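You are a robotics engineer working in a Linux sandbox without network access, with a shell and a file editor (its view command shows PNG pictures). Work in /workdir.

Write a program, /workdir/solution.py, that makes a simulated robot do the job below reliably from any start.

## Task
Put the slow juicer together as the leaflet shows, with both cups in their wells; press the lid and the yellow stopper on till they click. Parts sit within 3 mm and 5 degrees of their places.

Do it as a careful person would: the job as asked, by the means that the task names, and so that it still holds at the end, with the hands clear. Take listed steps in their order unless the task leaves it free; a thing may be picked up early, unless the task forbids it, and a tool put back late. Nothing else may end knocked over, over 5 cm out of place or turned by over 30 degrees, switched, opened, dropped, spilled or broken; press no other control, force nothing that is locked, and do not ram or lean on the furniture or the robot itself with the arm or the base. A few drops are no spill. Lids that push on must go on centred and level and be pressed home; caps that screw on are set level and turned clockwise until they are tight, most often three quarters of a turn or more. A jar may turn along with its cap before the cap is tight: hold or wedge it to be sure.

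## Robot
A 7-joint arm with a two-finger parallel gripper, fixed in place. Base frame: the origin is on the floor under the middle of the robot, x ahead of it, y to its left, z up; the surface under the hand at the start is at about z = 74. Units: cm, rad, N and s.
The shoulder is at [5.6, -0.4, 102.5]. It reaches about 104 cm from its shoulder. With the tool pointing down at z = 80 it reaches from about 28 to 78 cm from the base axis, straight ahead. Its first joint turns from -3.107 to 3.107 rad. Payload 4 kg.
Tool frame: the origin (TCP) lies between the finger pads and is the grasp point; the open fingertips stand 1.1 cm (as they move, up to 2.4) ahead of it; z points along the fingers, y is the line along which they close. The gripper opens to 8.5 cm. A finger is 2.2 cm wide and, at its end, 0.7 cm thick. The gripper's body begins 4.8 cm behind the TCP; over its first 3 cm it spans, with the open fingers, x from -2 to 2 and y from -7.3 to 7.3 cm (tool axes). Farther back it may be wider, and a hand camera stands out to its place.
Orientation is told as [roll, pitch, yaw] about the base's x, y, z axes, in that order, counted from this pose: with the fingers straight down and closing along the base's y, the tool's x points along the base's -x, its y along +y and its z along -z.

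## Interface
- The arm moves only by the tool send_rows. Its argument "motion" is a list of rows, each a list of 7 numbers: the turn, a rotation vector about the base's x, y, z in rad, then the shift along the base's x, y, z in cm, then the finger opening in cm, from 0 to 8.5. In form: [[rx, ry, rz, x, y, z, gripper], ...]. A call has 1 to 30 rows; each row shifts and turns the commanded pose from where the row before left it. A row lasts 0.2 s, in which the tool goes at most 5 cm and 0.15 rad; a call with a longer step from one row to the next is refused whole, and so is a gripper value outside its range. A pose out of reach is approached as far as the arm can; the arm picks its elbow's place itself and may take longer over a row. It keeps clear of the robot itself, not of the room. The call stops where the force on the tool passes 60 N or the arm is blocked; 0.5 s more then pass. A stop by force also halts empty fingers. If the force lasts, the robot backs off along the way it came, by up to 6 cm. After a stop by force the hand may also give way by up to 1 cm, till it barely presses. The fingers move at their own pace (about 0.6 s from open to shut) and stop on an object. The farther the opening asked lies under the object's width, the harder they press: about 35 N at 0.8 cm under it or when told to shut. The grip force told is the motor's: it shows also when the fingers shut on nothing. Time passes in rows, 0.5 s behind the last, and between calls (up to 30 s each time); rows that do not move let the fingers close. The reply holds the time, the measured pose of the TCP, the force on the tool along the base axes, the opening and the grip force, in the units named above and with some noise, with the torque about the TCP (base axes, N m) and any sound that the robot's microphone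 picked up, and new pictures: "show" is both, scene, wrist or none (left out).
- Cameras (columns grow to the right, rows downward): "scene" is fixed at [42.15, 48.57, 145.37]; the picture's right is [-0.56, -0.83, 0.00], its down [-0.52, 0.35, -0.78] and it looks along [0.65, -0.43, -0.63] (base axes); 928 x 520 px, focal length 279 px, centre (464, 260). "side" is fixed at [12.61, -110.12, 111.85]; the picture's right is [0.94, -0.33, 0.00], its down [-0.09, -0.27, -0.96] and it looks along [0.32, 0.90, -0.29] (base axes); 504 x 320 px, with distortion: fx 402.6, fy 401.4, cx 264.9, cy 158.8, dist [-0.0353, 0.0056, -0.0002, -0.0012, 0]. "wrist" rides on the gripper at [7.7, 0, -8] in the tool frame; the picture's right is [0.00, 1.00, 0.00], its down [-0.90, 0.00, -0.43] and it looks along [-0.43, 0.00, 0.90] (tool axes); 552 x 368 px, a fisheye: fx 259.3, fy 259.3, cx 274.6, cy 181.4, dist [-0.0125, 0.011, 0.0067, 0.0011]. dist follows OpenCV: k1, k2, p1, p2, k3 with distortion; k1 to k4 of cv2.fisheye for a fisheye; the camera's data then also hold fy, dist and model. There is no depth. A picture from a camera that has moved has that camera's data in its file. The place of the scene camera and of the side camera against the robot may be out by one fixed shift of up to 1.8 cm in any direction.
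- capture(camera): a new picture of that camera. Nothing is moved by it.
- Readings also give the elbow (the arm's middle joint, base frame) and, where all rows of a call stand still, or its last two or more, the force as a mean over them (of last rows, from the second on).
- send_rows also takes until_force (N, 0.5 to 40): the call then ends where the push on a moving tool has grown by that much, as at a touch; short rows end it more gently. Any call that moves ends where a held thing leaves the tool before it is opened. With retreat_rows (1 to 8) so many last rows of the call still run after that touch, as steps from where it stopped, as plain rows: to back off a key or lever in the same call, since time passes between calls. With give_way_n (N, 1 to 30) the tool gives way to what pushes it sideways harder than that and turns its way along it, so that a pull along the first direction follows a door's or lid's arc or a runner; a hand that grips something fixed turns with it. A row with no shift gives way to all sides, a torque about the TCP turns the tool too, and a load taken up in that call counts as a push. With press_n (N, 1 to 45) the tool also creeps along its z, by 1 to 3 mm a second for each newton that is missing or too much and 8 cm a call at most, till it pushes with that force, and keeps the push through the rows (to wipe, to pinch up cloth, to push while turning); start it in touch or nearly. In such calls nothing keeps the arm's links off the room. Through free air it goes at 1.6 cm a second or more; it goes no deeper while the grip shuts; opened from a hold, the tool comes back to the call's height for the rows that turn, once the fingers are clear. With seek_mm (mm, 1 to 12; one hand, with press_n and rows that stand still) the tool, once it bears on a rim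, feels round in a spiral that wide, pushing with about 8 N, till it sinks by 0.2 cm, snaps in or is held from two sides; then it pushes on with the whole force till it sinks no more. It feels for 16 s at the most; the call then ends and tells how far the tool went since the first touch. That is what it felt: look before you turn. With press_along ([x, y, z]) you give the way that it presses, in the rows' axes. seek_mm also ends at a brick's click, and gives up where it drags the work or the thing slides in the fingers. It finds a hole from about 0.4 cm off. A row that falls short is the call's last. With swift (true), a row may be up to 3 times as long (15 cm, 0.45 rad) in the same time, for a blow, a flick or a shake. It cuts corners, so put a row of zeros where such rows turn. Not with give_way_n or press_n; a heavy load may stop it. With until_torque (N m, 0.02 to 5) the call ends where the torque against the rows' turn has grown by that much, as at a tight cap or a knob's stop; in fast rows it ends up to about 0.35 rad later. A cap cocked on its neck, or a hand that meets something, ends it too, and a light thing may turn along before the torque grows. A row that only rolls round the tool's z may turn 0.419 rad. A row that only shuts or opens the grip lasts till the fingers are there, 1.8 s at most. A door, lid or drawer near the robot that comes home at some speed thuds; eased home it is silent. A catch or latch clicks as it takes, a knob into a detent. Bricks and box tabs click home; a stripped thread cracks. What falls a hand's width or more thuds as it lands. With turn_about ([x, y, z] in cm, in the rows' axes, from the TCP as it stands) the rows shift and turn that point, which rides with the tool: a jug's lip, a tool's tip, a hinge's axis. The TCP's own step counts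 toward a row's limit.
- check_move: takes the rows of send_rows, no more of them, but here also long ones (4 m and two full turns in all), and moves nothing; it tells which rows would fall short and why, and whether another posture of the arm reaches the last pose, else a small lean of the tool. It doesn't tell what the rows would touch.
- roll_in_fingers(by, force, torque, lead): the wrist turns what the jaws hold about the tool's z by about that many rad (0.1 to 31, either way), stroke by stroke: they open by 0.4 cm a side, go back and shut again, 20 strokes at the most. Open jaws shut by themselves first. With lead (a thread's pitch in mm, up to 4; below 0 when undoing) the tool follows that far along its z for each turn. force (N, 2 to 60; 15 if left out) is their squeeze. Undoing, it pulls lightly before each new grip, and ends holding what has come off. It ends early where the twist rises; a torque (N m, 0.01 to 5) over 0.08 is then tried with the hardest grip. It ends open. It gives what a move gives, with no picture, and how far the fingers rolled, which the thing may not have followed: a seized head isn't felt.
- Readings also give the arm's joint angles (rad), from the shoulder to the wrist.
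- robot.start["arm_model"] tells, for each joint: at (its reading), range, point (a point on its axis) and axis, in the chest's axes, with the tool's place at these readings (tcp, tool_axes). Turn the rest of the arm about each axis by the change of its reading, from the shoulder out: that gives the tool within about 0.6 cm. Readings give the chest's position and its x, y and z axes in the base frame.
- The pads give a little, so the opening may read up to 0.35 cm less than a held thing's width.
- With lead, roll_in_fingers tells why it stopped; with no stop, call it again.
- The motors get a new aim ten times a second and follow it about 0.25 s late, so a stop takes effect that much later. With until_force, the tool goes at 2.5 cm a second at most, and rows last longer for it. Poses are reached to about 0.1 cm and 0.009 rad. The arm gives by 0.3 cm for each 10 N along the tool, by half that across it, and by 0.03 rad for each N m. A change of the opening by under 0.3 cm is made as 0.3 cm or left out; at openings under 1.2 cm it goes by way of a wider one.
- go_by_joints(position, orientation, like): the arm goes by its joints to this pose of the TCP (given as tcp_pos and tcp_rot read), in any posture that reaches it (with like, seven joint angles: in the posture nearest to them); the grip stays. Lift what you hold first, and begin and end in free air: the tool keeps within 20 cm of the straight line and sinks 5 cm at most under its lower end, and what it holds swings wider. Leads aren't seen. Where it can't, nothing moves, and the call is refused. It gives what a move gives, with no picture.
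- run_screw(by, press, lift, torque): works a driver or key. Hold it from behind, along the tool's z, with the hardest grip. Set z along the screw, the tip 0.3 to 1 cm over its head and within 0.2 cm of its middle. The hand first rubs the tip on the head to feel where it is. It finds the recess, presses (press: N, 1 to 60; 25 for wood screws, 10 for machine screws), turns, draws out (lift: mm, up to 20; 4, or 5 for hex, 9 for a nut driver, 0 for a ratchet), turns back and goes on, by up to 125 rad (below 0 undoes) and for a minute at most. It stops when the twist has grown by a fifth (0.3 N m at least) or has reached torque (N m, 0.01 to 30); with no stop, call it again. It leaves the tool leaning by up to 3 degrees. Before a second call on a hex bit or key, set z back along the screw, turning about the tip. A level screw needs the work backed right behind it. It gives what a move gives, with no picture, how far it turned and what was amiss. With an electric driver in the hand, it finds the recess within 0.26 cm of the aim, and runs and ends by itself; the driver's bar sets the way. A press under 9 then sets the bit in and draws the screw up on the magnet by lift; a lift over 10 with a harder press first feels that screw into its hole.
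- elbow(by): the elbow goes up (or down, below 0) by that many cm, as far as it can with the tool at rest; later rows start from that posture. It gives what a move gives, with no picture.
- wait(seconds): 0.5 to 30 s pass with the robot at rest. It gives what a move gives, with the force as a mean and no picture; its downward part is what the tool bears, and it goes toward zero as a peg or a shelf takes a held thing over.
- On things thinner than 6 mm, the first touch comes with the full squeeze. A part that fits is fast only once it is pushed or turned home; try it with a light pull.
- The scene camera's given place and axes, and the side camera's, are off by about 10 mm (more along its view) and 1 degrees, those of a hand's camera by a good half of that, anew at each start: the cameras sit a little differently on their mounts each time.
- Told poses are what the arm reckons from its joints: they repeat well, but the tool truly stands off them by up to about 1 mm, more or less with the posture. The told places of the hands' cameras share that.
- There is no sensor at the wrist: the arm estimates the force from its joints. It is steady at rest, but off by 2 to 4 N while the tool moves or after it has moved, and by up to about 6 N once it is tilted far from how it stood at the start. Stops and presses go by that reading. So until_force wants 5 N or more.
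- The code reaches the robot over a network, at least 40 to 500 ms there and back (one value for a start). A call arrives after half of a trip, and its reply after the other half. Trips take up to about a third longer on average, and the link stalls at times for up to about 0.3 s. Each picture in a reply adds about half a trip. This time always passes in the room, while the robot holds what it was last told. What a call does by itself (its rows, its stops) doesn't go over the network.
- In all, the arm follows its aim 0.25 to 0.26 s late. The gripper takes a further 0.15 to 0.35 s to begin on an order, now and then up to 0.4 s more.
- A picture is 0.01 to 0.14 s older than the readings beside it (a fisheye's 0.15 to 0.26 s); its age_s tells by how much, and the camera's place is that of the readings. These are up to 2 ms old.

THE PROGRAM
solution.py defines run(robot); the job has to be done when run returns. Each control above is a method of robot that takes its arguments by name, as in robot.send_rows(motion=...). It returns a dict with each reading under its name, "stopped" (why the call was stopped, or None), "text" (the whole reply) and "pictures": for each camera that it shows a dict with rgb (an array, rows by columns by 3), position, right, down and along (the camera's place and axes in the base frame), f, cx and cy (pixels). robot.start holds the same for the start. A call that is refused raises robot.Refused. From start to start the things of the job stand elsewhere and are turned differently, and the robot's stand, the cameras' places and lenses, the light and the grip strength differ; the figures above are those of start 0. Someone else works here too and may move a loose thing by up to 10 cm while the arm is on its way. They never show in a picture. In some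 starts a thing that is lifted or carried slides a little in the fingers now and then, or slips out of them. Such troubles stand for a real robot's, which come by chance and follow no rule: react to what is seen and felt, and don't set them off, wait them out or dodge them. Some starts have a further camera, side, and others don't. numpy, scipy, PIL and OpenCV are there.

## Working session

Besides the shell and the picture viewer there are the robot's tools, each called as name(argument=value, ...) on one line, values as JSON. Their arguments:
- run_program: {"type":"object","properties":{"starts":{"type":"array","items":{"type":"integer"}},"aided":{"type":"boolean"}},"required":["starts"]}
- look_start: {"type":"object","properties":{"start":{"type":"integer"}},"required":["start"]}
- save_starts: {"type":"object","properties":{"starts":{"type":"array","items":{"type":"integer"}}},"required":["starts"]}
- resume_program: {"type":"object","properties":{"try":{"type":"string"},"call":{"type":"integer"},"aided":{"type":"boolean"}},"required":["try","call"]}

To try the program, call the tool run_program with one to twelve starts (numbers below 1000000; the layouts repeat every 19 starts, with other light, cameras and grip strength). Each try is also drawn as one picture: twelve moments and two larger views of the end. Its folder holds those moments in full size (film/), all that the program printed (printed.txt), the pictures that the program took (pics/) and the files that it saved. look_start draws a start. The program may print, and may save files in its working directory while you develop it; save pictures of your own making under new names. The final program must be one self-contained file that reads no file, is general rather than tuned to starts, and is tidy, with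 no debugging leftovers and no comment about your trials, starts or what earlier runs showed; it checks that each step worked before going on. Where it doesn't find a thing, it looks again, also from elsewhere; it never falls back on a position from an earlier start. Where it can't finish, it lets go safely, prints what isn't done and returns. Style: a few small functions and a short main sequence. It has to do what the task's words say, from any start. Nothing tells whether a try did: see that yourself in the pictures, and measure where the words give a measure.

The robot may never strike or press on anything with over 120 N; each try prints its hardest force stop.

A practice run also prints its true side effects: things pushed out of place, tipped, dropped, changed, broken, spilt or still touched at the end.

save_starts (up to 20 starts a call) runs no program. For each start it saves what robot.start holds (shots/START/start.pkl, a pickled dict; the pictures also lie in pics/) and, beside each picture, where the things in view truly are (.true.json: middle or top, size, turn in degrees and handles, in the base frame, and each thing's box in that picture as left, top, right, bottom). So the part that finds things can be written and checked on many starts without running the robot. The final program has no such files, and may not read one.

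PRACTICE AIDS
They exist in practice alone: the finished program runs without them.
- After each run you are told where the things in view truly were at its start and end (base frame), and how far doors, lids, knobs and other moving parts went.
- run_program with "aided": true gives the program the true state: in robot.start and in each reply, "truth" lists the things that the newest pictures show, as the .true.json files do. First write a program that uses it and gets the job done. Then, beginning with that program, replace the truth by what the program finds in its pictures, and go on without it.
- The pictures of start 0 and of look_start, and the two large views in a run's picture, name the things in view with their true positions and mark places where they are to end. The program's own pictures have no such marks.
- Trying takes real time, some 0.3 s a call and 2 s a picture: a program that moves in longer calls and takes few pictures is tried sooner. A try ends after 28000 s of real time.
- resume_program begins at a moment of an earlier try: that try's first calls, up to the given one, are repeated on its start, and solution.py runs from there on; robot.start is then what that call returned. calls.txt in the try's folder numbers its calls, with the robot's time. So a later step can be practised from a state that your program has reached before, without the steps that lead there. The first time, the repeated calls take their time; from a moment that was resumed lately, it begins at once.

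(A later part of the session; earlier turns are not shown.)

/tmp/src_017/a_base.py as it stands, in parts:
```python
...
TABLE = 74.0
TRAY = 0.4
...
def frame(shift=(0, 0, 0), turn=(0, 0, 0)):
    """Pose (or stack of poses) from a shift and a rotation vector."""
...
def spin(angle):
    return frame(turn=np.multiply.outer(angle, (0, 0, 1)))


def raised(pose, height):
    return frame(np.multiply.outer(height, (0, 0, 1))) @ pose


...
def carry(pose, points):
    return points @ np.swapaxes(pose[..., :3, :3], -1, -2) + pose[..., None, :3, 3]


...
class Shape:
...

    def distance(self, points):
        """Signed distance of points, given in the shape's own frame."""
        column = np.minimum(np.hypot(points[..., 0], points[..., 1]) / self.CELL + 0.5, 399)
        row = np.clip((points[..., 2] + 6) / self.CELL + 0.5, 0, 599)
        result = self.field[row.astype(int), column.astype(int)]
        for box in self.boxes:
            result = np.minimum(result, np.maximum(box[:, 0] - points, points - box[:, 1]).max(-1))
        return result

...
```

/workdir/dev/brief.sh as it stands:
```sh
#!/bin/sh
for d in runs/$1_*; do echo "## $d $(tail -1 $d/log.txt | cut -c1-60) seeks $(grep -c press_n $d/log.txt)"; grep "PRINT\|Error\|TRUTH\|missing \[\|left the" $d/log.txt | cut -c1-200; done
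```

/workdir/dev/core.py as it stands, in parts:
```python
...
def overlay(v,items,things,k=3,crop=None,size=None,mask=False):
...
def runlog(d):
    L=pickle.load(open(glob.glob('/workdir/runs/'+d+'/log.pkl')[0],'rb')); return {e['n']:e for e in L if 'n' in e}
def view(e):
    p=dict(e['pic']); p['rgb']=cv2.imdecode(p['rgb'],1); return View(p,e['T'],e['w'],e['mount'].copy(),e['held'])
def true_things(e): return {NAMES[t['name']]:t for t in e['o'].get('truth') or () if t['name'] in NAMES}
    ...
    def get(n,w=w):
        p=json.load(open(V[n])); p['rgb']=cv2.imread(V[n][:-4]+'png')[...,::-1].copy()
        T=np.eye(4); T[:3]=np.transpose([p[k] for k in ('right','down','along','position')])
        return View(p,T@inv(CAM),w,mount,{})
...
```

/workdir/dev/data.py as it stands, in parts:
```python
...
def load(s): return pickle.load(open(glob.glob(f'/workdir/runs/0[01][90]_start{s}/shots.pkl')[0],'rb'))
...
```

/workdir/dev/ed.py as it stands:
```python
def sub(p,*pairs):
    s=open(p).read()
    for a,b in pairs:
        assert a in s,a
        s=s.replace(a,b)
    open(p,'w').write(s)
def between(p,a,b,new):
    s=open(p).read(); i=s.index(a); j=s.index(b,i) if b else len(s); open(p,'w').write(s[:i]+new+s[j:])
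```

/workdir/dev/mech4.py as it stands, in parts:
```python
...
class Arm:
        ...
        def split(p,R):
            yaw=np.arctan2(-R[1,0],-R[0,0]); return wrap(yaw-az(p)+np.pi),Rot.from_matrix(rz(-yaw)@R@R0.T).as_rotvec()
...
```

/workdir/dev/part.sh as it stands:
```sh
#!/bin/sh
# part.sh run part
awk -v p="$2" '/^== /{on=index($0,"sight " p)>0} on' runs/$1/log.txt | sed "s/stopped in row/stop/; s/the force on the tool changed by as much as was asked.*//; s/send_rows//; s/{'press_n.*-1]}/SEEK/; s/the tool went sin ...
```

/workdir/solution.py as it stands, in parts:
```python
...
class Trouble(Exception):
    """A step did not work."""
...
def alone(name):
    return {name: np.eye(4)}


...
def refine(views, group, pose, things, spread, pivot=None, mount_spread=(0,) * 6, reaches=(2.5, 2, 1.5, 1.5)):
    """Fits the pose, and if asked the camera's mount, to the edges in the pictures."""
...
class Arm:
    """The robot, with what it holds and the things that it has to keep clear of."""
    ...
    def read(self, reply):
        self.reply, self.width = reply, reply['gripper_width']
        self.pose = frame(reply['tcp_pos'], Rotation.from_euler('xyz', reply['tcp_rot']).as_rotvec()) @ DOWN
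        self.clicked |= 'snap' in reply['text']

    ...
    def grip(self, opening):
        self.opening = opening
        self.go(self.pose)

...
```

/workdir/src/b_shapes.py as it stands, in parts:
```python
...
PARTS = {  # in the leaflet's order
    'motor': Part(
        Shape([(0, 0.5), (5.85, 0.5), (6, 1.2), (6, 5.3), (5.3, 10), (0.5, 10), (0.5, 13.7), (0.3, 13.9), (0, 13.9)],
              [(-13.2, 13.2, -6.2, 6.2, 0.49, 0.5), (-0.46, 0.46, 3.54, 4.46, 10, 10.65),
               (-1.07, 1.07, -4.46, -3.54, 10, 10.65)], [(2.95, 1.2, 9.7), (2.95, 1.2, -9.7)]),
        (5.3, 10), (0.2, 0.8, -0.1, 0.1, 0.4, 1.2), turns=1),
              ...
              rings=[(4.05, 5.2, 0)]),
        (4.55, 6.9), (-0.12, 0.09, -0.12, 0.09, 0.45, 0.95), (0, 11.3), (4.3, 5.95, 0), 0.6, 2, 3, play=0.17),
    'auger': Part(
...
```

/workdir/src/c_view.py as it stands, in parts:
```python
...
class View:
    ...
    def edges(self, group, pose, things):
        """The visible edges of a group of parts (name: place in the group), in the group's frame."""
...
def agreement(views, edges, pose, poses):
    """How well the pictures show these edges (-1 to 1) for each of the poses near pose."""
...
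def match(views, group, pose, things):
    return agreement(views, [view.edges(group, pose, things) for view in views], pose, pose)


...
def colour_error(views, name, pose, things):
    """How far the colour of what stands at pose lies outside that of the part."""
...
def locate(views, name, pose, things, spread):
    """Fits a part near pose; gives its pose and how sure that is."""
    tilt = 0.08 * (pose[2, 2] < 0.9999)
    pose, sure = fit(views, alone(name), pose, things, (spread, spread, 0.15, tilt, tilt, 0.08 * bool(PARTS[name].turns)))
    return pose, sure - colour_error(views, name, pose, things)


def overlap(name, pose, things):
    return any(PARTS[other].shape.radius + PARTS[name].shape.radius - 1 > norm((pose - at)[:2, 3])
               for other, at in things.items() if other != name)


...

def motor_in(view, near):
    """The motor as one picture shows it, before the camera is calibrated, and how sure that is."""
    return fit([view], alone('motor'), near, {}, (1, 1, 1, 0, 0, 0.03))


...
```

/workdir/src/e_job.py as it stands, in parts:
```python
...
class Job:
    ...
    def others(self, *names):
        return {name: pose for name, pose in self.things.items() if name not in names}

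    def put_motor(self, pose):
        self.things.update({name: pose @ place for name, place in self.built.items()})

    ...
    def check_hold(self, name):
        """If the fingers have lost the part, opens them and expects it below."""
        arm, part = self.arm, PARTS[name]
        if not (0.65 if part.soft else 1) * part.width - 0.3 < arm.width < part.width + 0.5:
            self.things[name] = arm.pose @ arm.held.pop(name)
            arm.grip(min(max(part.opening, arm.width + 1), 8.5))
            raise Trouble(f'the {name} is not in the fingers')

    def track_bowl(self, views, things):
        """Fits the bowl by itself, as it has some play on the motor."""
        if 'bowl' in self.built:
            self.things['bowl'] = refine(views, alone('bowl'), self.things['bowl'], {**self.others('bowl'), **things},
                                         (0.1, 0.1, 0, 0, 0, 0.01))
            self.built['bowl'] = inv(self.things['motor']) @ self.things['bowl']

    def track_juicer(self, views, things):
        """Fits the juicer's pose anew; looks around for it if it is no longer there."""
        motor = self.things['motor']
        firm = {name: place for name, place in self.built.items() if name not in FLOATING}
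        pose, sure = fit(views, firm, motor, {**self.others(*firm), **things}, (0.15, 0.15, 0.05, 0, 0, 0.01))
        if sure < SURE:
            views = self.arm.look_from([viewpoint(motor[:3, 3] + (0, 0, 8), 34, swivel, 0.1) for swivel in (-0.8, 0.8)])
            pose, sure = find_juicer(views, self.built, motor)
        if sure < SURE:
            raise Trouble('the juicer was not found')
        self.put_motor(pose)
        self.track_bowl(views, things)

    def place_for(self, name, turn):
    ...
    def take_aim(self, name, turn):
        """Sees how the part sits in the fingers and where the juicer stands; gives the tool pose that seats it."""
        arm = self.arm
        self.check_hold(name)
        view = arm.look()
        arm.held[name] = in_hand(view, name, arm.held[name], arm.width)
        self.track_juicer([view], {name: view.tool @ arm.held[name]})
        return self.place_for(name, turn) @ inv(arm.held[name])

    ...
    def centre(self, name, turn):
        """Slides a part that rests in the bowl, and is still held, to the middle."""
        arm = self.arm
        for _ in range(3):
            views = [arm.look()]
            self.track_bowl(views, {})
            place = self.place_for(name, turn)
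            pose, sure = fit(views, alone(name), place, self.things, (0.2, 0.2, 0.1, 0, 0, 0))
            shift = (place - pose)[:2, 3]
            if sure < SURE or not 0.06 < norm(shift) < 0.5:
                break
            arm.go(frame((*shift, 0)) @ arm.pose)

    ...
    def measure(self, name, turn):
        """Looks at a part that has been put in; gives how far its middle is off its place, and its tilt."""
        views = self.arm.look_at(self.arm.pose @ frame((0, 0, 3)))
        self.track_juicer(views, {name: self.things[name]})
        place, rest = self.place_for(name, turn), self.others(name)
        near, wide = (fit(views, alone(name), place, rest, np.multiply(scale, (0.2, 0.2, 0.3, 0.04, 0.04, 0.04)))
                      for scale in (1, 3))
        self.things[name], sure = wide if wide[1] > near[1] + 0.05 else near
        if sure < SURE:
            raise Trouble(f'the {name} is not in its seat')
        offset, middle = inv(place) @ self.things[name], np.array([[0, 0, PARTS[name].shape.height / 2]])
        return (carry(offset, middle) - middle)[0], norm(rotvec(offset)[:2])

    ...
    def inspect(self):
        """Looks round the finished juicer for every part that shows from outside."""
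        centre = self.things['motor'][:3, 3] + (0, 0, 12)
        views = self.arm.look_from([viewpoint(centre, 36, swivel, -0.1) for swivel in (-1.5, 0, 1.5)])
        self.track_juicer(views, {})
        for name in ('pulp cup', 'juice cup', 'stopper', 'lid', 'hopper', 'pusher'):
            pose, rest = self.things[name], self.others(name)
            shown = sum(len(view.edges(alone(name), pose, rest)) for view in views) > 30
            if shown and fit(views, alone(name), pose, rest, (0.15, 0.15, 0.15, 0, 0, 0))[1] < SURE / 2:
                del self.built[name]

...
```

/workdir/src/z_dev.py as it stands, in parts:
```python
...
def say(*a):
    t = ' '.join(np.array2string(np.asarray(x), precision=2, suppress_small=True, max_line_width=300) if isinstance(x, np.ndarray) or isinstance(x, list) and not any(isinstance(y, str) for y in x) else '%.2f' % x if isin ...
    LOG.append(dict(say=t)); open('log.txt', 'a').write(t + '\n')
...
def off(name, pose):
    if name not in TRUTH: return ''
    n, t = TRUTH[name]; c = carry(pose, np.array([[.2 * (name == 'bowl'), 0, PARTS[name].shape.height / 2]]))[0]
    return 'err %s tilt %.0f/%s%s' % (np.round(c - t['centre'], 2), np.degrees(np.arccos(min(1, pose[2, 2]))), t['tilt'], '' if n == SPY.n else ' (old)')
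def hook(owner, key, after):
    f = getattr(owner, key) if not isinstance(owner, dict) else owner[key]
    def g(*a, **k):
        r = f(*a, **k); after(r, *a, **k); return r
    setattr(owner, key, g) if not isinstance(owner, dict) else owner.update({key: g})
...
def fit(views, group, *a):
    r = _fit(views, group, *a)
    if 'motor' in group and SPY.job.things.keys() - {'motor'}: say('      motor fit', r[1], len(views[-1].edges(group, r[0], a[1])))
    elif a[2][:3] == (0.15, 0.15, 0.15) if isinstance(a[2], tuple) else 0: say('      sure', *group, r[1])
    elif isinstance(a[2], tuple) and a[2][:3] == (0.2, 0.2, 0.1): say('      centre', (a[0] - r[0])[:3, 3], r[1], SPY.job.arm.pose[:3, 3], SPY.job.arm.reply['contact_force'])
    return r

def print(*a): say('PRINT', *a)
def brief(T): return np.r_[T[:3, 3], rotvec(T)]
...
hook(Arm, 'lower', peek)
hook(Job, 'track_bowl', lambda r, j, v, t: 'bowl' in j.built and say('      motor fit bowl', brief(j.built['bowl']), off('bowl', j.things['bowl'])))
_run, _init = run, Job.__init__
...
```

```bash
cd /workdir && dev/brief.sh 018; python dev/stats.py 018; for s in 74 57 70 77 50 68; do echo "# $s"; dev/part.sh 018_start$s strainer | grep "centre\|seat"; done
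```

```text
## runs/018_start50 end calls 322 t 666.70 real 1211.52 cpu 102.45 seeks 2
PRINT Trouble: the motor is not where it was.
PRINT The juicer is put together.
## runs/018_start57 end calls 305 t 592.60 real 1121.38 cpu 94.99 seeks 1
PRINT The juicer is put together.
## runs/018_start68 end calls 301 t 600.10 real 1059.38 cpu 92.00 seeks 1
PRINT The juicer is put together.
## runs/018_start70 end calls 315 t 545.30 real 1011.90 cpu 98.59 seeks 2
PRINT Trouble: the wiper is not between the fingers.
PRINT The juicer is put together.
## runs/018_start74 end calls 317 t 630.70 real 1198.36 cpu 96.14 seeks 2
PRINT Trouble: the pulp cup is not between the fingers.
PRINT The juicer is put together.
## runs/018_start77 end calls 297 t 511.40 real 1009.85 cpu 90.15 seeks 1
PRINT The juicer is put together.
pulp cup  seeks 0 sight z -0.10 hand z -0.02 xy 0.10 left [-0.03  0.02  0.1   0.13] seat xy [0.08 0.15] z [-0.11 -0.06  0.  ] tilt 0.02 true xy [0.07 0.14]
juice cup seeks 0 sight z -0.02 hand z 0.07 xy 0.13 left [0.03 0.11 0.19 0.23] seat xy [0.03 0.07] z [-0.07  0.02  0.07] tilt 0.01 true xy [0.06 0.12]
bowl      seeks 1 sight z -0.11 hand z -0.20 xy 0.10 left [-0.28 -0.14 -0.12 -0.1 ] seat xy [0.08 0.15] z [-0.13 -0.1  -0.05] tilt 0.00 true xy [0.09 0.19]
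stopper   seeks 0 sight z -0.08 hand z -0.05 xy 0.12 left [0.05 0.17 0.24 0.26] seat xy [0.11 0.17] z [-0.03  0.12  0.22] tilt 0.08 true xy [0.1  0.15]
seal      seeks 6 sight z -0.03 hand z -0.35 xy 0.15 left [-0.31 -0.23 -0.1  -0.03] seat xy [0.06 0.1 ] z [-0.04  0.02  0.1 ] tilt 0.02 true xy [0.12 0.22]
wiper     seeks 0 sight z -0.09 hand z -0.10 xy 0.08 left [-0.16 -0.07 -0.01  0.03] seat xy [0.03 0.09] z [-0.11 -0.06  0.  ] tilt 0.00 true xy [0.1  0.14]
strainer  seeks 0 sight z -0.08 hand z -0.23 xy 0.12 left [-0.34 -0.23 -0.11 -0.05] seat xy [0.04 0.16] z [-0.23 -0.12 -0.07] tilt 0.01 true xy [0.1 0.2]
auger     seeks 2 sight z -0.01 hand z -0.14 xy 0.09 left [-0.3  -0.14 -0.02 -0.02] seat xy [0.12 0.14] z [0.   0.08 0.17] tilt 0.06 true xy [0.  0.1]
lid       seeks 0 sight z -0.09 hand z -0.06 xy 0.10 left [-0.05  0.01  0.11  0.11] seat xy [0.06 0.15] z [-0.2  -0.16 -0.08] tilt 0.00 true xy [0.1  0.14]
hopper    seeks 0 sight z -0.14 hand z -0.12 xy 0.17 left [-0.15 -0.07 -0.03 -0.01] seat xy [0.1  0.15] z [-0.08 -0.04  0.06] tilt 0.01 true xy [0.17 0.22]
pusher    seeks 0 sight z -0.10 hand z -0.02 xy 0.08 left [-0.13  0.03  0.15  0.19] seat xy [0.05 0.09] z [-0.09  0.03  0.1 ] tilt 0.01 true xy [0.12 0.14]
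# 74
      centre [ 0.02 -0.02  0.17] 0.59 [53.83 32.62 93.68] [0.6 0.  3.4]
  #213 seat [ 0.02  0.01 -0.23] [0.01 0.   0.  ] err [-0.08 -0.08 -0.17] tilt 0/0 true err [0.   0.   0.05] tilt 0/0
# 57
      centre [-0.11 -0.    0.13] 0.55 [ 51.54 -19.84  93.54] [ 0.9 -0.8  1.2]
      centre [-0.02 -0.    0.13] 0.57 [ 51.4  -19.84  93.52] [ 1.4 -0.5  2.9]
  #200 seat [-0.04 -0.01 -0.14] [0. 0. 0.] err [ 0.1   0.02 -0.12] tilt 0/0 true err [0.   0.1  0.05] tilt 0/0
# 70
      centre [-0.03 -0.04  0.07] 0.63 [ 46.62 -19.11  93.63] [ 0.8  0.5 -1.3]
  #206 seat [ 0.04 -0.02 -0.07] [0.01 0.   0.  ] err [ 0.04 -0.02  0.04] tilt 0/0 true err [-0.1   0.    0.05] tilt 0/0
# 77
      centre [-0.07 -0.13  0.2 ] 0.62 [43.57 37.21 93.66] [-0.5 -0.8 -0.5]
      centre [0.02 0.01 0.22] 0.62 [43.44 37.02 93.66] [0.3 0.2 0.3]
  #196 seat [-0.    0.01 -0.19] [0. 0. 0.] err [-0.01 -0.03 -0.06] tilt 0/0 true err [0.   0.   0.05] tilt 0/0
# 50
      centre [ 0.   -0.09  0.01] 0.64 [48.72 31.46 94.12] [ 0.  -0.2  3.8]
      centre [ 0.04 -0.    0.01] 0.64 [48.69 31.4  94.12] [0.1 0.9 5.5]
  #220 seat [-0.13 -0.1  -0.08] [0.01 0.   0.  ] err [ 0.01 -0.02 -0.07] tilt 0/0 true err [0.2  0.   0.05] tilt 0/0
# 68
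      centre [-0.14 -0.03  0.06] 0.55 [ 47.95 -13.01  93.62] [ 1.1 -0.7  0.4]
      centre [-0.02 -0.05  0.08] 0.57 [ 47.82 -12.98  93.62] [ 1.5 -0.8 -0.7]
  #197 seat [ 0.04  0.02 -0.09] [0. 0. 0.] err [-0.01 -0.08  0.04] tilt 0/0 true err [0.1  0.   0.05] tilt 0/0
```

```bash
cd /workdir && for s in 74 57 70 77 50 68; do echo "# $s"; grep "sight\|fit bowl\|seat" runs/018_start$s/log.txt | awk '/sight bowl/{on=1} on' | python -c "
import sys,re
o=[]
for l in sys.stdin:
    if 'sight' in l: o.append('|'+l.split()[3])
    elif 'fit bowl' in l:
        v=re.findall(r'-?\d+\.?\d*',l); o.append('(%s %s)'%(v[0],v[1]))
    elif len(o)<2: o.append(l.split('seat')[1][:20])
print(' '.join(o))"; done; dev/part.sh 018_start74 seal;  dev/part.sh 018_start70 seal; dev/part.sh 018_start50 strainer
```

```text
# 74
|bowl  [-0.02 -0.15 -0.08] |stopper (-0.02 -0.14) (-0.01 -0.14) (-0.01 -0.14) |seal (-0.03 -0.11) (-0.03 -0.04) (-0.02 -0.02) |wiper (0.01 -0.02) (0.03 -0.01) (0.03 -0.01) |strainer (0.02 -0.02) (0.01 -0.02) (0.05 -0.06) (0.04 -0.04) |auger (0.04 -0.01) (0.05 -0.01) (0.06 -0.) |lid (0.08 -0.02) (0.08 -0.02) (0.04 -0.05) |hopper (0.13 -0.14) (0.16 -0.15) (0.15 -0.03) |pusher (0.19 0.) (0.23 -0.01) (0.27 0.04) (0.24 0.04)
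# 57
|bowl  [ 0.01 -0.09 -0.05] |stopper (-0.05 -0.14) (-0.02 -0.12) (-0.04 -0.08) |seal (-0.02 -0.04) (-0.01 -0.03) (-0.03 -0.03) |wiper (-0.05 -0.01) (-0.05 0.) (-0.05 -0.) |strainer (-0.06 -0.01) (-0.05 -0.03) (-0.05 -0.) (-0.06 0.01) (-0.04 0.) |auger (-0.02 -0.01) (-0.03 -0.) (-0.03 -0.) |lid (-0.05 -0.03) (-0.09 -0.04) (-0.13 -0.03) |hopper (-0.11 0.07) (-0.1 0.09) (-0.02 0.15) |pusher (-0.06 0.14) (-0.07 0.16) (-0.07 0.17) (-0.13 0.17)
# 70
|bowl  [-0.02  0.07 -0.13] |stopper (-0.03 0.08) (-0.03 0.08) (-0.03 0.08) |seal (-0.03 0.07) (-0. 0.04) (-0.02 0.08) |wiper |wiper (-0.05 0.09) (-0.06 0.09) (-0.05 0.1) |strainer (-0.01 0.09) (-0.02 0.09) (-0.05 0.12) (-0.04 0.09) |auger (-0.03 0.1) (-0.03 0.08) (-0.04 0.08) |lid (-0.04 0.08) (-0.04 0.11) (0.08 0.11) |hopper (0.08 0.18) (0.03 0.2) (-0.03 0.21) |pusher (-0.04 0.2) (-0.06 0.16) (-0.07 0.22) (-0.13 0.19)
# 77
|bowl  [ 0.08 -0.07 -0.12] |stopper (0.01 -0.07) (0.05 -0.05) (0.05 -0.05) |seal (0.06 -0.05) (0.04 -0.05) (0.02 -0.05) |wiper (0.01 -0.03) (0. -0.02) (0. -0.03) |strainer (0.01 -0.04) (-0.01 -0.05) (-0.03 -0.03) (-0.02 -0.03) (-0.01 -0.04) |auger (0.04 -0.04) (0.03 -0.04) (0.05 -0.03) |lid (0.05 0.08) (0.03 0.08) (-0. 0.1) |hopper (-0.04 0.09) (-0.08 0.07) (-0.04 -0.02) |pusher (-0.01 0.04) (0. 0.06) (-0.01 0.1) (0.05 0.09)
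# 50
|bowl  [ 0.02  0.04 -0.11] |stopper (-0.06 0.09) (-0.01 0.08) (-0. 0.03) |seal (0.01 -0.) (0.01 -0.02) (0. 0.05) |wiper (-0. 0.05) (0. 0.05) (0. 0.07) |strainer (0.02 0.08) (0.02 0.08) (0.04 0.06) (0.02 0.07) (0.02 0.08) |auger (0.04 0.08) (0.03 0.09) (0.04 0.11) |lid (0.04 0.12) (0.01 0.14) (0. 0.13) |hopper (0.01 0.2) (0.08 0.22) (0.16 0.14) |pusher (0.05 0.11) (0.03 0.12) (0.01 0.11) (0.04 0.13)
# 68
|bowl  [ 0.06  0.01 -0.06] |stopper (0.08 0.07) (0.04 0.14) (0.06 0.05) |seal (0.06 0.05) (0.05 0.05) (0.04 0.05) |wiper (0.02 0.06) (0.01 0.05) (0.02 0.06) |strainer (0.02 0.03) (0.02 0.03) (0.02 0.07) (0.03 0.07) (0.02 0.06) |auger (0.04 0.05) (0.03 0.03) (0.02 -0.01) |lid (0.03 -0.) (0. 0.) (-0.07 0.05) |hopper (-0.03 0.07) (-0.01 0.07) (0. 0.08) |pusher (0.04 0.09) (0.05 0.07) (0.04 0.06) (0.09 0.13)
== #143 sight seal err [-0.13 -0.07 -0.07] tilt 0/0
   #145 296s  {uf: 8} [63.96  6.01 76.72] F [0.9 0.3 2. ] w 4.77
      sure seal 0.48
picked w 2.73
  #150 in hand w 2.73 [-0.11  0.05 -0.09  0.01 -0.   -0.  ] err [-0.21 -0.05 -0.37] tilt 0/0
      motor err [-0.01 -0.12 -0.15] tilt 0/0 goal [56.65 29.27 87.55]
  #152 in hand w 2.73 [-0.   -0.   -0.02 -0.01  0.    0.01] err [-0.18 -0.04 -0.31] tilt 0/0
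      motor err [-0.08 -0.13 -0.13] tilt 0/0 goal [56.63 29.25 87.55]
   #156 314s  {uf: 6} [56.64 29.24 88.21] F [0.1 0.7 1.8] w 3.69 stop 13: 
   #157 316s  {uf: 6} [56.68 29.26 88.22] F [0.  0.2 0.9] w 3.69 stop 4: 
   #158 320s  SEEK [56.5  29.21 87.52] F [-0.5  0.6  1.7] w 3.69  [-0.16, -0.06, -0.67] stop 3: 
      lowered, left -0.03 err [-0.24 -0.05 -0.39] tilt 0/0
  #165 seat [ 0.   -0.03  0.05] [0.02 0.   0.  ] err [-0.13 -0.04 -0.13] tilt 1/0 true err [0.   0.1  0.03] tilt 0/0
== #126 sight seal err [0.06 0.07 0.02] tilt 0/0
   #128 234s  {uf: 8} [ 41.85 -45.32  76.88] F [-0.6 -0.6  1.2] w 4.80
      sure seal 0.52
picked w 2.88
  #133 in hand w 2.88 [-0.17 -0.06  0.27  0.   -0.01  0.01] err [-0.11  0.19 -0.28] tilt 1/0
      motor err [-0.01  0.04 -0.01] tilt 0/0 goal [ 44.64 -23.    88.05]
  #135 in hand w 2.88 [ 0.06 -0.01 -0.06  0.   -0.    0.01] err [-0.06  0.09 -0.29] tilt 0/1
      motor err [-0.01  0.05  0.05] tilt 0/0 goal [ 44.56 -22.97  88.04]
   #137 247s  {uf: 6} [ 44.64 -22.99  88.68] F [0.6 0.5 1.8] w 3.76 stop 12: 
   #138 249s  {uf: 6} [ 44.56 -22.95  88.61] F [0.1 0.3 2.5] w 3.76 stop 3: 
   #139 252s  SEEK [ 44.58 -22.95  87.75] F [0.1 0.1 2. ] w 3.76  [0.0, 0.01, -0.83] stop 3: 
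      lowered, left -0.29 err [-0.06  0.13 -0.37] tilt 0/0
  #146 seat [ 0.07 -0.07  0.08] [0. 0. 0.] err [0.05 0.05 0.05] tilt 0/0 true err [-0.1   0.1   0.03] tilt 0/0
== #194 sight strainer err [-0.04 -0.1  -0.11] tilt 0/0
   #196 414s  {uf: 8} [78.01 24.19 82.84] F [-0.6 -0.6  3.9] w 2.00
      sure strainer 0.55
picked w 0.64
  #201 in hand w 0.44 [-0.27  0.07  0.37  0.07 -0.12  0.05] err [-0.01 -0.12 -0.22] tilt 8/8
      motor err [-0.04  0.07 -0.02] tilt 0/0 goal [48.69 31.47 94.32]
  #203 in hand w 0.44 [ 0.   -0.02  0.02 -0.01  0.    0.01] err [ 0.05 -0.1  -0.22] tilt 0/1
      motor err [-0.05  0.04 -0.01] tilt 0/0 goal [48.69 31.43 94.35]
   #207 431s  {uf: 8} [48.71 31.39 95.36] F [-1.3 -1.2  0.9] w 0.44
   #210 440s  {uf: 6} [48.72 31.46 94.12] F [ 0.  -0.2  3.8] w 0.44
      lowered, left -0.23 err [ 0.08 -0.04 -0.34] tilt 0/0
      centre [ 0.   -0.09  0.01] 0.64 [48.72 31.46 94.12] [ 0.  -0.2  3.8]
      centre [ 0.04 -0.    0.01] 0.64 [48.69 31.4  94.12] [0.1 0.9 5.5]
  #220 seat [-0.13 -0.1  -0.08] [0.01 0.   0.  ] err [ 0.01 -0.02 -0.07] tilt 0/0 true err [0.2  0.   0.05] tilt 0/0
```

```bash
cd /workdir && cat > /tmp/e3.py <<'EOF'
exec(open('/workdir/dev/ed.py').read())
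between('src/e_job.py','    def track_bowl','    def track_juicer','''    def track_guide(self, name, views):
        """Fits the part that guides the named one by itself, as it has some play in the juicer."""
        guide = PARTS[name].onto
        if guide != 'motor':
            self.things[guide] = refine(views, alone(guide), self.things[guide], self.others(guide), (0.1, 0.1, 0, 0, 0, 0.01))
            self.built[guide] = inv(self.things['motor']) @ self.things[guide]

''')
sub('src/e_job.py',
("    def track_juicer(self, views, things):","    def track_juicer(self, views):"),
("fit(views, firm, motor, {**self.others(*firm), **things}, ","fit(views, firm, motor, self.others(*firm), "),
("        self.put_motor(pose)\n        self.track_bowl(views, things)\n","        self.put_motor(pose)\n"),
("""        self.track_juicer([view], {name: view.tool @ arm.held[name]})
""","""        view.load[name] = view.tool @ arm.held[name]
        self.track_juicer([view])
        self.track_guide(name, [view])
"""),
("self.track_bowl(views, {})","self.track_guide(name, views)"),
("        self.track_juicer(views, {name: self.things[name]})\n","        self.track_juicer(views)\n        self.track_guide(name, views)\n"),
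("self.track_juicer(views, {})","self.track_juicer(views)"))
sub('src/b_shapes.py',("play=0.17","play=0.15"))
sub('src/z_dev.py',("""hook(Job, 'track_bowl', lambda r, j, v, t: 'bowl' in j.built and say('      motor fit bowl', brief(j.built['bowl']), off('bowl', j.things['bowl'])))""",
"""hook(Job, 'track_guide', lambda r, j, n, v: say('      motor fit guide', brief(j.built[PARTS[n].onto]), off(PARTS[n].onto, j.things[PARTS[n].onto])))"""))
EOF
python /tmp/e3.py && cat > dev/fault1.py <<'EOF'


# ---- injected faults
DROPPED, PRESSED = set(), set()
_pick = Job.pick
def pick(j, name, leeway):
    _pick(j, name, leeway)
    if name not in DROPPED:
        DROPPED.add(name); a = j.arm; say('FAULT drop', name)
        a.grip(min(PARTS[name].width + 0.9, 8.5)); a.grip(0); j.check_hold(name)
Job.pick = pick
_press = Arm.press
def press(a):
    if a.held and next(iter(a.held)) not in PRESSED:
        PRESSED.add(next(iter(a.held))); say('FAULT no press', a.clicked); return
    _press(a)
Arm.press = press
_line = Job.line_up
def line_up(j, name):
    r = _line(j, name)
    if name == 'pusher': raise Trouble('FAULT')
    return r
Job.line_up = line_up
EOF
./build.sh && cat dev/fault1.py >> solution.py && python -c "import solution"; rm -rf __pycache__
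```

```text
(no output)
```

run_program(starts=[68,69,71,75], aided=true)

```text
start 68: the program ran to its end; ended at 1016 s after 513 calls; force stops 0; side effects: none; picture: runs/019_start68/film.png
truly, at the start (base frame, cm): juicer motor middle [46.8, -17.0, 80.9], turned -17.0 degrees; juice cup middle [32.5, -53.2, 78.4], turned -93.0 degrees; pulp cup middle [32.9, 25.2, 78.4], turned -86.0 degrees; juicer bowl middle [53.8, 19.3, 77.4], turned -86.0 degrees; seal ring middle [41.9, -34.1, 74.9], turned -93.0 degrees; wiper frame middle [41.4, 9.2, 77.3], turned -86.0 degrees; strainer middle [54.2, -37.7, 77.8], turned -93.0 degrees; auger middle [41.4, -43.1, 78.1], turned -93.0 degrees; hopper middle [42.0, 23.3, 76.2], turned -86.0 degrees; pusher middle [33.0, -41.7, 78.5], turned -93.0 degrees; juicer lid middle [52.1, -51.1, 78.3], turned -93.0 degrees; spout stopper middle [33.4, -33.7, 75.4], turned -93.0 degrees; blue draining tray middle [44.4, -44.2, 74.6], turned -93.0 degrees
truly, at the end (base frame, cm): juicer motor middle [46.8, -17.0, 80.9], turned -17.0 degrees; juice cup middle [56.0, -19.8, 78.8], turned -48.0 degrees; pulp cup middle [37.5, -14.0, 78.8], turned -175.0 degrees; juicer bowl middle [46.9, -17.1, 87.0], turned -17.0 degrees; seal ring middle [46.7, -17.0, 85.8], turned -160.0 degrees; wiper frame middle [46.7, -17.1, 88.2], turned -104.0 degrees; strainer middle [46.7, -17.0, 88.7], turned -81.0 degrees; auger middle [46.7, -17.0, 89.0], turned -70.0 degrees; hopper middle [46.7, -17.0, 97.3], turned -84.0 degrees; pusher middle [33.1, -41.6, 78.5], turned -94.0 degrees; juicer lid middle [46.7, -17.0, 93.0], turned -69.0 degrees; spout stopper middle [54.2, -19.4, 87.6], turned -141.0 degrees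; teal draining tray middle [45.0, 16.4, 74.6], turned -86.0 degrees

start 69: the program ran to its end; ended at 1244 s after 579 calls; force stops 0; side effects: none; picture: runs/019_start69/film.png
truly, at the start (base frame, cm): juicer motor middle [53.5, 37.7, 80.9], turned 22.0 degrees; juice cup middle [74.9, -7.3, 78.4], turned -46.0 degrees; pulp cup middle [15.9, 52.4, 78.4], turned -45.0 degrees; juicer bowl middle [35.5, 61.8, 77.4], turned -45.0 degrees; seal ring middle [67.5, 12.6, 74.9], turned -46.0 degrees; wiper frame middle [30.4, 43.7, 77.3], turned -81.0 degrees; strainer middle [80.8, 20.9, 77.8], turned -127.0 degrees; auger middle [73.7, 6.1, 78.1], turned -46.0 degrees; hopper middle [24.0, 57.0, 76.2], turned -45.0 degrees; pusher middle [66.9, 0.9, 78.5], turned -46.0 degrees; juicer lid middle [86.8, 8.4, 78.3], turned -46.0 degrees; spout stopper middle [61.4, 6.7, 75.4], turned -46.0 degrees
truly, at the end (base frame, cm): juicer motor middle [53.5, 37.7, 80.9], turned 22.0 degrees; juice cup middle [62.4, 41.3, 78.8], turned 11.0 degrees; pulp cup middle [44.5, 34.1, 78.8], turned -77.0 degrees; juicer bowl middle [53.7, 37.8, 87.0], turned 22.0 degrees; seal ring middle [53.4, 37.7, 85.8], turned 50.0 degrees; wiper frame middle [53.5, 37.8, 88.2], turned -67.0 degrees; strainer middle [53.5, 37.7, 88.7], turned -112.0 degrees; auger middle [53.5, 37.8, 89.0], turned 36.0 degrees; hopper middle [53.5, 37.6, 97.3], turned -25.0 degrees; pusher middle [75.2, -2.5, 76.5], turned 63.0 degrees; juicer lid middle [53.5, 37.7, 93.0], turned -17.0 degrees; spout stopper middle [60.8, 40.6, 87.6], turned -32.0 degrees; blue draining tray middle [76.6, 7.5, 74.6], turned -46.0 degrees

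start 71: the program ran to its end; ended at 848 s after 509 calls; force stops 0; side effects: none; picture: runs/019_start71/film.png
truly, at the start (base frame, cm): juicer motor middle [58.3, 13.9, 80.9], turned 46.0 degrees; juice cup middle [74.9, -16.6, 78.4], turned -51.0 degrees; pulp cup middle [19.6, 39.7, 78.4], turned -36.0 degrees; juicer bowl middle [37.6, 52.0, 77.4], turned -36.0 degrees; seal ring middle [69.1, 3.9, 74.9], turned -51.0 degrees; wiper frame middle [37.4, 36.0, 77.3], turned -36.0 degrees; strainer middle [80.7, 9.5, 77.8], turned -51.0 degrees; auger middle [74.8, -3.1, 78.1], turned -51.0 degrees; hopper middle [27.0, 45.5, 76.2], turned -36.0 degrees; pusher middle [67.6, -7.7, 78.5], turned -51.0 degrees; juicer lid middle [88.1, -2.0, 78.3], turned -51.0 degrees; spout stopper middle [62.6, -1.5, 75.4], turned -51.0 degrees; teal draining tray middle [34.1, 43.4, 74.6], turned -36.0 degrees
truly, at the end (base frame, cm): juicer motor middle [58.3, 13.9, 80.9], turned 46.0 degrees; juice cup middle [65.1, 20.8, 78.8], turned -11.0 degrees; pulp cup middle [51.5, 7.0, 78.8], turned -95.0 degrees; juicer bowl middle [58.5, 14.1, 87.0], turned 46.0 degrees; seal ring middle [58.4, 13.9, 85.8], turned -59.0 degrees; wiper frame middle [58.4, 13.8, 88.2], turned -43.0 degrees; strainer middle [58.4, 13.9, 88.7], turned -9.0 degrees; auger middle [58.3, 13.9, 89.0], turned -49.0 degrees; hopper middle [58.3, 13.8, 97.3], turned -155.0 degrees; pusher middle [67.6, -7.7, 78.5], turned -54.0 degrees; juicer lid middle [58.4, 13.9, 93.0], turned -33.0 degrees; spout stopper middle [63.9, 19.6, 87.6], turned -3.0 degrees

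start 75: the program ran to its end; ended at 1019 s after 545 calls; force stops 0; side effects: none; picture: runs/019_start75/film.png
truly, at the start (base frame, cm): juicer motor middle [40.5, 25.4, 80.9], turned 51.0 degrees; juice cup middle [62.4, -8.4, 78.4], turned -51.0 degrees; pulp cup middle [2.8, 51.6, 78.0], turned -152.0 degrees; juicer bowl middle [29.3, 55.8, 77.4], turned -40.0 degrees; seal ring middle [56.6, 12.1, 74.9], turned -51.0 degrees; wiper frame middle [28.2, 39.9, 77.3], turned -40.0 degrees; strainer middle [68.3, 20.7, 77.8], turned 98.0 degrees; auger middle [62.3, 5.1, 78.1], turned -51.0 degrees; hopper middle [18.4, 50.0, 76.2], turned -40.0 degrees; pusher middle [55.1, 0.5, 78.5], turned -51.0 degrees; juicer lid middle [75.6, 6.3, 78.3], turned -51.0 degrees; spout stopper middle [50.0, 6.7, 75.4], turned -51.0 degrees; blue draining tray middle [65.2, 6.3, 74.6], turned -51.0 degrees
truly, at the end (base frame, cm): juicer motor middle [40.5, 25.4, 80.9], turned 51.0 degrees; juice cup middle [46.5, 32.9, 78.8], turned -1.0 degrees; pulp cup middle [34.3, 17.9, 78.8], turned 135.0 degrees; juicer bowl middle [40.6, 25.4, 87.0], turned 51.0 degrees; seal ring middle [40.5, 25.3, 85.8], turned -180.0 degrees; wiper frame middle [40.3, 25.4, 88.2], turned -37.0 degrees; strainer middle [40.4, 25.3, 88.7], turned 120.0 degrees; auger middle [40.5, 25.3, 89.0], turned 4.0 degrees; hopper middle [40.9, 26.3, 97.7], turned -147.0 degrees; pusher middle [55.7, 7.4, 78.5], turned -47.0 degrees; juicer lid middle [40.5, 25.3, 93.0], turned -21.0 degrees; spout stopper middle [45.5, 31.4, 87.6], turned -10.0 degrees; blue draining tray middle [65.2, 6.3, 74.6], turned -51.0 degrees
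```

```bash
cd /workdir && for s in 68 69 71 75; do echo "# $s"; grep "PRINT\|FAULT\|Error\|TRUTH" runs/019_start$s/log.txt | sed 's/PRINT Trouble: //; s/is not in the fingers/nif/' | cut -c1-80| tr '\n' '|'; echo; done; dev/part.sh 019_start68 stopper | tail -14; dev/part.sh 019_start68 lid | tail -14; dev/part.sh 019_start75 hopper
```

```text
# 68
FAULT drop pulp cup|the pulp cup nif.|FAULT drop juice cup|the juice cup nif.|FAULT drop bowl|the bowl nif.|FAULT drop stopper|the stopper nif.|FAULT no press False|FAULT drop seal|the seal nif.|FAULT drop wiper|the wiper nif.|FAULT drop strainer|the strainer nif.|FAULT drop auger|the auger nif.|FAULT drop lid|the lid nif.|FAULT no press False|FAULT drop hopper|   TRUTH ('hopper', {'name': 'hopper', 'centre': [42.7, 23.3, 76.2], 'size': [8.|the arm was stopped on its way: stopped in row 5: the held thing left the tool; |the hopper nif.|FAULT drop pusher|the pusher nif.|FAULT.|FAULT.|FAULT.|FAULT.|FAULT.|FAULT.|PRINT Not in place: pusher.|
# 69
FAULT drop pulp cup|the pulp cup nif.|FAULT drop juice cup|the juice cup nif.|FAULT drop bowl|the bowl nif.|FAULT drop stopper|the stopper nif.|FAULT no press False|FAULT drop seal|the seal nif.|FAULT drop wiper|the wiper nif.|FAULT drop strainer|the strainer nif.|FAULT drop auger|the auger nif.|FAULT drop lid|the lid nif.|FAULT no press False|FAULT drop hopper|the hopper nif.|FAULT drop pusher|the pusher nif.|the pusher was not found.|the pusher was not found.|the pusher was not found.|the pusher was not found.|the pusher was not found.|the pusher was not found.|PRINT Not in place: pusher.|
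# 71
FAULT drop pulp cup|the pulp cup nif.|FAULT drop juice cup|the juice cup nif.|FAULT drop bowl|the bowl nif.|FAULT drop stopper|the stopper nif.|FAULT no press False|FAULT drop seal|the seal nif.|FAULT drop wiper|the wiper nif.|FAULT drop strainer|the strainer nif.|the strainer nif.|FAULT drop auger|the auger nif.|FAULT drop lid|the lid nif.|FAULT no press False|FAULT drop hopper|the hopper nif.|FAULT drop pusher|the pusher nif.|FAULT.|FAULT.|FAULT.|FAULT.|FAULT.|FAULT.|PRINT Not in place: pusher.|
# 75
FAULT drop pulp cup|the pulp cup nif.|FAULT drop juice cup|the juice cup nif.|FAULT drop bowl|the bowl nif.|FAULT drop stopper|the stopper nif.|FAULT no press False|FAULT drop seal|the seal nif.|FAULT drop wiper|the wiper nif.|FAULT drop strainer|the strainer nif.|FAULT drop auger|the auger nif.|FAULT drop lid|the lid nif.|FAULT no press False|FAULT drop hopper|   TRUTH ('hopper', {'name': 'hopper', 'centre': [40.9, 26.3, 97.7], 'size': [8.|the arm was stopped on its way: stopped in row 8: the held thing left the tool; |the hopper nif.|the hopper was not found.|the hopper was not found.|the hopper was not found.|the hopper was not found.|the hopper was not found.|PRINT Not in place: hopper, pusher.|
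== #164 sight stopper err [-0.03 -0.03 -0.14] tilt 0/0
   #166 360s  {uf: 8} [ 33.54 -33.45  77.35] F [0.5 2.  3.3] w 4.00
      sure stopper 0.53
picked w 1.95
  #171 in hand w 1.95 [-0.19  0.16  0.07  0.02  0.03  0.02] err [-0.22  0.05 -0.31] tilt 2/1
      motor err [-0.06 -0.    0.06] tilt 0/0 goal [ 54.81 -19.57  89.76]
  #173 in hand w 2.11 [ 0.16 -0.01 -0.21  0.   -0.01  0.  ] err [-0.03 -0.08 -0.11] tilt 0/2
      motor err [-0.09 -0.01  0.07] tilt 0/0 goal [ 54.6  -19.49  89.59]
   #177 379s  {uf: 6} [ 54.71 -19.51  89.6 ] F [ 0.5 -0.7  5.6] w 2.24 stop 9: 
      lowered, left 0.01 err [-0.02 -0.07 -0.07] tilt 0/2
FAULT no press False
  #184 seat [-0.05 -0.01  0.15] [0.07 0.   0.  ] err [-0.1  -0.07 -0.02] tilt 4/0 true err [ 0.01 -0.01 -0.1 ] tilt 0/0
   #187 393s  {uf: 8} [ 54.37 -19.58  91.12] F [0. 1. 4.] w 0.88
   #193 399s  {} [ 54.54 -19.58  90.82] F [-1.2  1.8 20.6] w 0.88 heard: snap
== #377 sight lid err [-0.01 -0.05 -0.13] tilt 0/0
   #379 760s  {uf: 8} [ 51.83 -50.77  81.68] F [ 1.1 -1.6  2.3] w 6.56
      sure lid 0.52
picked w 4.29
  #384 in hand w 4.29 [-0.02 -0.01  0.01 -0.01 -0.    0.03] err [ 0.02  0.02 -0.05] tilt 0/0
      motor err [-0.15 -0.04  0.1 ] tilt 0/0 goal [ 46.3  -16.92  96.64]
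  #386 in hand w 4.29 [-0.03  0.03 -0.03  0.    0.   -0.  ] err [-0.   -0.05 -0.13] tilt 0/0
      motor err [-0.14 -0.04  0.13] tilt 0/0 goal [ 46.32 -16.92  96.64]
   #390 782s  {uf: 6} [ 46.31 -16.89  96.63] F [1.6 1.4 3. ] w 4.29 stop 11: 
      lowered, left -0.01 err [-0.02 -0.05 -0.13] tilt 0/0
FAULT no press False
  #397 seat [ 0.   -0.04 -0.04] [0. 0. 0.] err [ 0.01 -0.07 -0.06] tilt 0/0 true err [ 0.2  0.  -0.1] tilt 0/0
   #400 798s  {uf: 8} [ 46.59 -17.06  99.37] F [0.  1.1 5.7] w 3.04
   #404 802s  {} [ 46.63 -17.1   99.24] F [-3.5  2.9 20.8] w 3.07 heard: snap
== #409 sight hopper err [-0.2   0.03 -0.04] tilt 0/0
   #411 740s  {uf: 8} [23.64 48.63 79.44] F [ 3.4 -2.4  1.5] w 2.04
   #412 741s  {uf: 8} [22.69 48.89 78.42] F [ 1.7 -0.9  0.6] w 2.04
      sure hopper 0.46
picked w 0.39
FAULT drop hopper
  #419 in hand w 0.21 [-1.01  0.21 -0.07 -0.03  0.77  0.02] err [ 1.99 -2.03  2.76] tilt 30/15
      motor err [ 0.01 -0.05  0.1 ] tilt 0/0 goal [40.56 21.26 99.26]
   #420 756s  {} [ 39.57  21.18 102.85] F [ 3.4 -1.7  1.8] w 0.00 stop 8: the held thing left the tool; the commanded pose is now the measured one
   TRUTH ('hopper', {'name': 'hopper', 'centre': [40.9, 26.3, 97.7], 'size': [8.8, 8.8, 3.6], 'yaw': -147.0, 'tilt': 32, 'foot_top_z': [92.9, 102.4]})
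PRINT Trouble: the arm was stopped on its way: stop 8: the held thing left the tool; the commanded pose is now the measured one.
PRINT Trouble: the hopper is not in the fingers.
find ['hopper'] [41.26 24.78] 13 -> 0
find ['hopper'] -> 0
PRINT Trouble: the hopper was not found.
find ['hopper'] -> 1 err [ -6.92 -21.02 -21.66] tilt 0/32
find ['hopper'] [33.98  5.28] 13 -> 0
   #462 842s elbow  [ 22.26  44.32 112.  ] F [ 2.8 -2.4  0.9] w 2.01 out of reach, approached as far as the arm can: row 1
find ['hopper'] -> 0
PRINT Trouble: the hopper was not found.
find ['hopper'] -> 0
PRINT Trouble: the hopper was not found.
   #485 891s elbow  [ 34.84  41.18 112.04] F [ 2.6 -2.5  0.7] w 2.01 out of reach, approached as far as the arm can: row 1
find ['hopper'] -> 1 err [ -3.89 -21.64 -21.75] tilt 0/32
find ['hopper'] [37.01  4.66] 13 -> 0
find ['hopper'] -> 0
PRINT Trouble: the hopper was not found.
find ['hopper'] -> 1 err [-35.58 -52.17 -21.7 ] tilt 0/32
   #514 960s elbow  [ -4.49 -28.43  93.71] F [ 5.1 -1.8  0.8] w 2.01 out of reach, approached as far as the arm can: row 1
find ['hopper'] [  5.32 -25.87] 13 -> 0
   #527 982s elbow  [ 34.83  41.17 112.05] F [ 3.  -2.2 -1. ] w 2.01 out of reach, approached as far as the arm can: row 1
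find ['hopper'] -> 1 err [ -5.99 -36.61 -21.75] tilt 0/32
find ['hopper'] [ 34.91 -10.31] 13 -> 0
find ['hopper'] -> 0
PRINT Trouble: the hopper was not found.
PRINT Not in place: hopper, pusher.
end calls 544 t 1018.90 real 1382.34 cpu 165.36
```

```bash
cd /workdir && cp -r src /tmp/src_019 && cat > /tmp/e4.py <<'EOF'
exec(open('/workdir/dev/ed.py').read())
sub('src/c_view.py',
('''def motor_in(view, near):''','''def find_fallen(views, name, things, centre):
    """Looks around centre for a part that lies on its side; gives its pose and how sure that is."""
    offsets = np.linspace(-18, 18, 81)
    places = frame([(centre[0] + x, centre[1] + y, TABLE + TRAY / 2) for x in offsets for y in offsets])
    options = []
    for lie in spin(np.arange(0, 2 * np.pi, 0.2)) @ PARTS[name].shape.lying():
        poses = places @ lie
        middle = poses[len(poses) // 2]
        worth = agreement(views, [view.edges(alone(name), middle, {})[::2] for view in views], middle, poses)
        options += [pose for pose in poses[np.argsort(-worth)[:6]] if not overlap(name, pose, things)]
    options.sort(key=lambda pose: colour_error(views, name, pose, {}) - match(views, alone(name), pose, {}))
    return max((locate(views, name, pose, things, 0.3) for pose in options[:6]), key=lambda option: option[1], default=(None, 0))


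def motor_in(view, near):'''))
sub('src/a_base.py',
('''    def distance(self, points):''','''    def lying(self):
        """Its pose when it rests on its side, with its middle over the origin."""
        poses = frame(turn=np.outer(np.arange(1.2, 1.9, 0.02), (0, 1, 0))) @ frame((0, 0, -self.height / 2))
        lowest = carry(poses, self.hull)[..., 2].min(1)
        return raised(poses[lowest.argmax()], -lowest.max())

    def distance(self, points):'''))
EOF
python /tmp/e4.py && cat > /tmp/t5.py <<'EOF'
exec(open('/workdir/dev/core.py').read())
import time
L=runlog('019_start69'); caps=[e for e in L.values() if e['call']=='capture' and 'hopper' in e['built']]
for e in caps[:14]: print(e['n'],e['T'][:3,3],true_things(e).get('pusher'))
ims=[]
for es in (caps[3:5],caps[5:10]):
    views=[view(e) for e in es]; th={n:p for n,p in es[-1]['things'].items() if n!='pusher'}
    t=time.time(); p,s=find_fallen(views,'pusher',th,(66.9,.9)); print(time.time()-t,s,carry(p,np.array([[0,0,4.1]])),p[:3,2])
    ims+=[overlay(v,{'pusher':p},th,k=1) for v in views[:3]]
cv2.imwrite('/tmp/a.png',np.vstack([np.hstack(ims[:2]),np.hstack(ims[3:5])])[...,::-1])
EOF
OMP_NUM_THREADS=1 python /tmp/t5.py
```

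```text
453 [66.93 -6.29 89.44] {'name': 'pusher', 'centre': [66.9, 0.9, 78.5], 'size': [4.2, 4.2, 8.2], 'yaw': -46.0, 'tilt': 0, 'foot_top_z': [74.4, 82.6]}
455 [66.98  0.78 87.48] {'name': 'pusher', 'centre': [66.9, 0.9, 78.5], 'size': [4.2, 4.2, 8.2], 'yaw': -46.0, 'tilt': 0, 'foot_top_z': [74.4, 82.6]}
458 [66.95  0.72 82.54] {'name': 'pusher', 'centre': [66.9, 0.9, 78.5], 'size': [4.2, 4.2, 8.2], 'yaw': -46.0, 'tilt': 0, 'foot_top_z': [74.4, 82.6]}
465 [66.94 -6.31 91.65] {'name': 'pusher', 'centre': [75.2, -2.5, 76.5], 'size': [4.2, 4.2, 8.2], 'yaw': 63.0, 'tilt': 83, 'foot_top_z': [73.7, 79.2]}
467 [67.02  0.78 89.5 ] {'name': 'pusher', 'centre': [75.2, -2.5, 76.5], 'size': [4.2, 4.2, 8.2], 'yaw': 63.0, 'tilt': 83, 'foot_top_z': [73.7, 79.2]}
469 [ 40.62 -24.2  112.04] {'name': 'pusher', 'centre': [75.2, -2.5, 76.5], 'size': [4.2, 4.2, 8.2], 'yaw': 63.0, 'tilt': 83, 'foot_top_z': [73.7, 79.2]}
471 [ 48.07  -3.67 111.99] {'name': 'pusher', 'centre': [75.2, -2.5, 76.5], 'size': [4.2, 4.2, 8.2], 'yaw': 63.0, 'tilt': 83, 'foot_top_z': [73.7, 79.2]}
473 [ 44.25  17.77 111.94] {'name': 'pusher', 'centre': [75.2, -2.5, 76.5], 'size': [4.2, 4.2, 8.2], 'yaw': 63.0, 'tilt': 83, 'foot_top_z': [73.7, 79.2]}
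475 [ 30.28  34.54 112.03] {'name': 'pusher', 'centre': [75.2, -2.5, 76.5], 'size': [4.2, 4.2, 8.2], 'yaw': 63.0, 'tilt': 83, 'foot_top_z': [73.7, 79.2]}
477 [  9.89  42.03 111.91] {'name': 'pusher', 'centre': [75.2, -2.5, 76.5], 'size': [4.2, 4.2, 8.2], 'yaw': 63.0, 'tilt': 83, 'foot_top_z': [73.7, 79.2]}
481 [ 27.42 -45.43 111.96] {'name': 'pusher', 'centre': [75.2, -2.5, 76.5], 'size': [4.2, 4.2, 8.2], 'yaw': 63.0, 'tilt': 83, 'foot_top_z': [73.7, 79.2]}
483 [ 47.19 -28.62 111.96] {'name': 'pusher', 'centre': [75.2, -2.5, 76.5], 'size': [4.2, 4.2, 8.2], 'yaw': 63.0, 'tilt': 83, 'foot_top_z': [73.7, 79.2]}
485 [ 56.07  -4.27 111.97] {'name': 'pusher', 'centre': [75.2, -2.5, 76.5], 'size': [4.2, 4.2, 8.2], 'yaw': 63.0, 'tilt': 83, 'foot_top_z': [73.7, 79.2]}
487 [ 51.44  21.21 111.94] {'name': 'pusher', 'centre': [75.2, -2.5, 76.5], 'size': [4.2, 4.2, 8.2], 'yaw': 63.0, 'tilt': 83, 'foot_top_z': [73.7, 79.2]}
5.593535423278809 0.39392499392043057 [[75.22 -2.75 76.33]] [ 0.17 -0.98  0.11]
13.236196279525757 0.24702352697856278 [[75.29 -2.66 76.55]] [ 0.18 -0.98  0.11]
```

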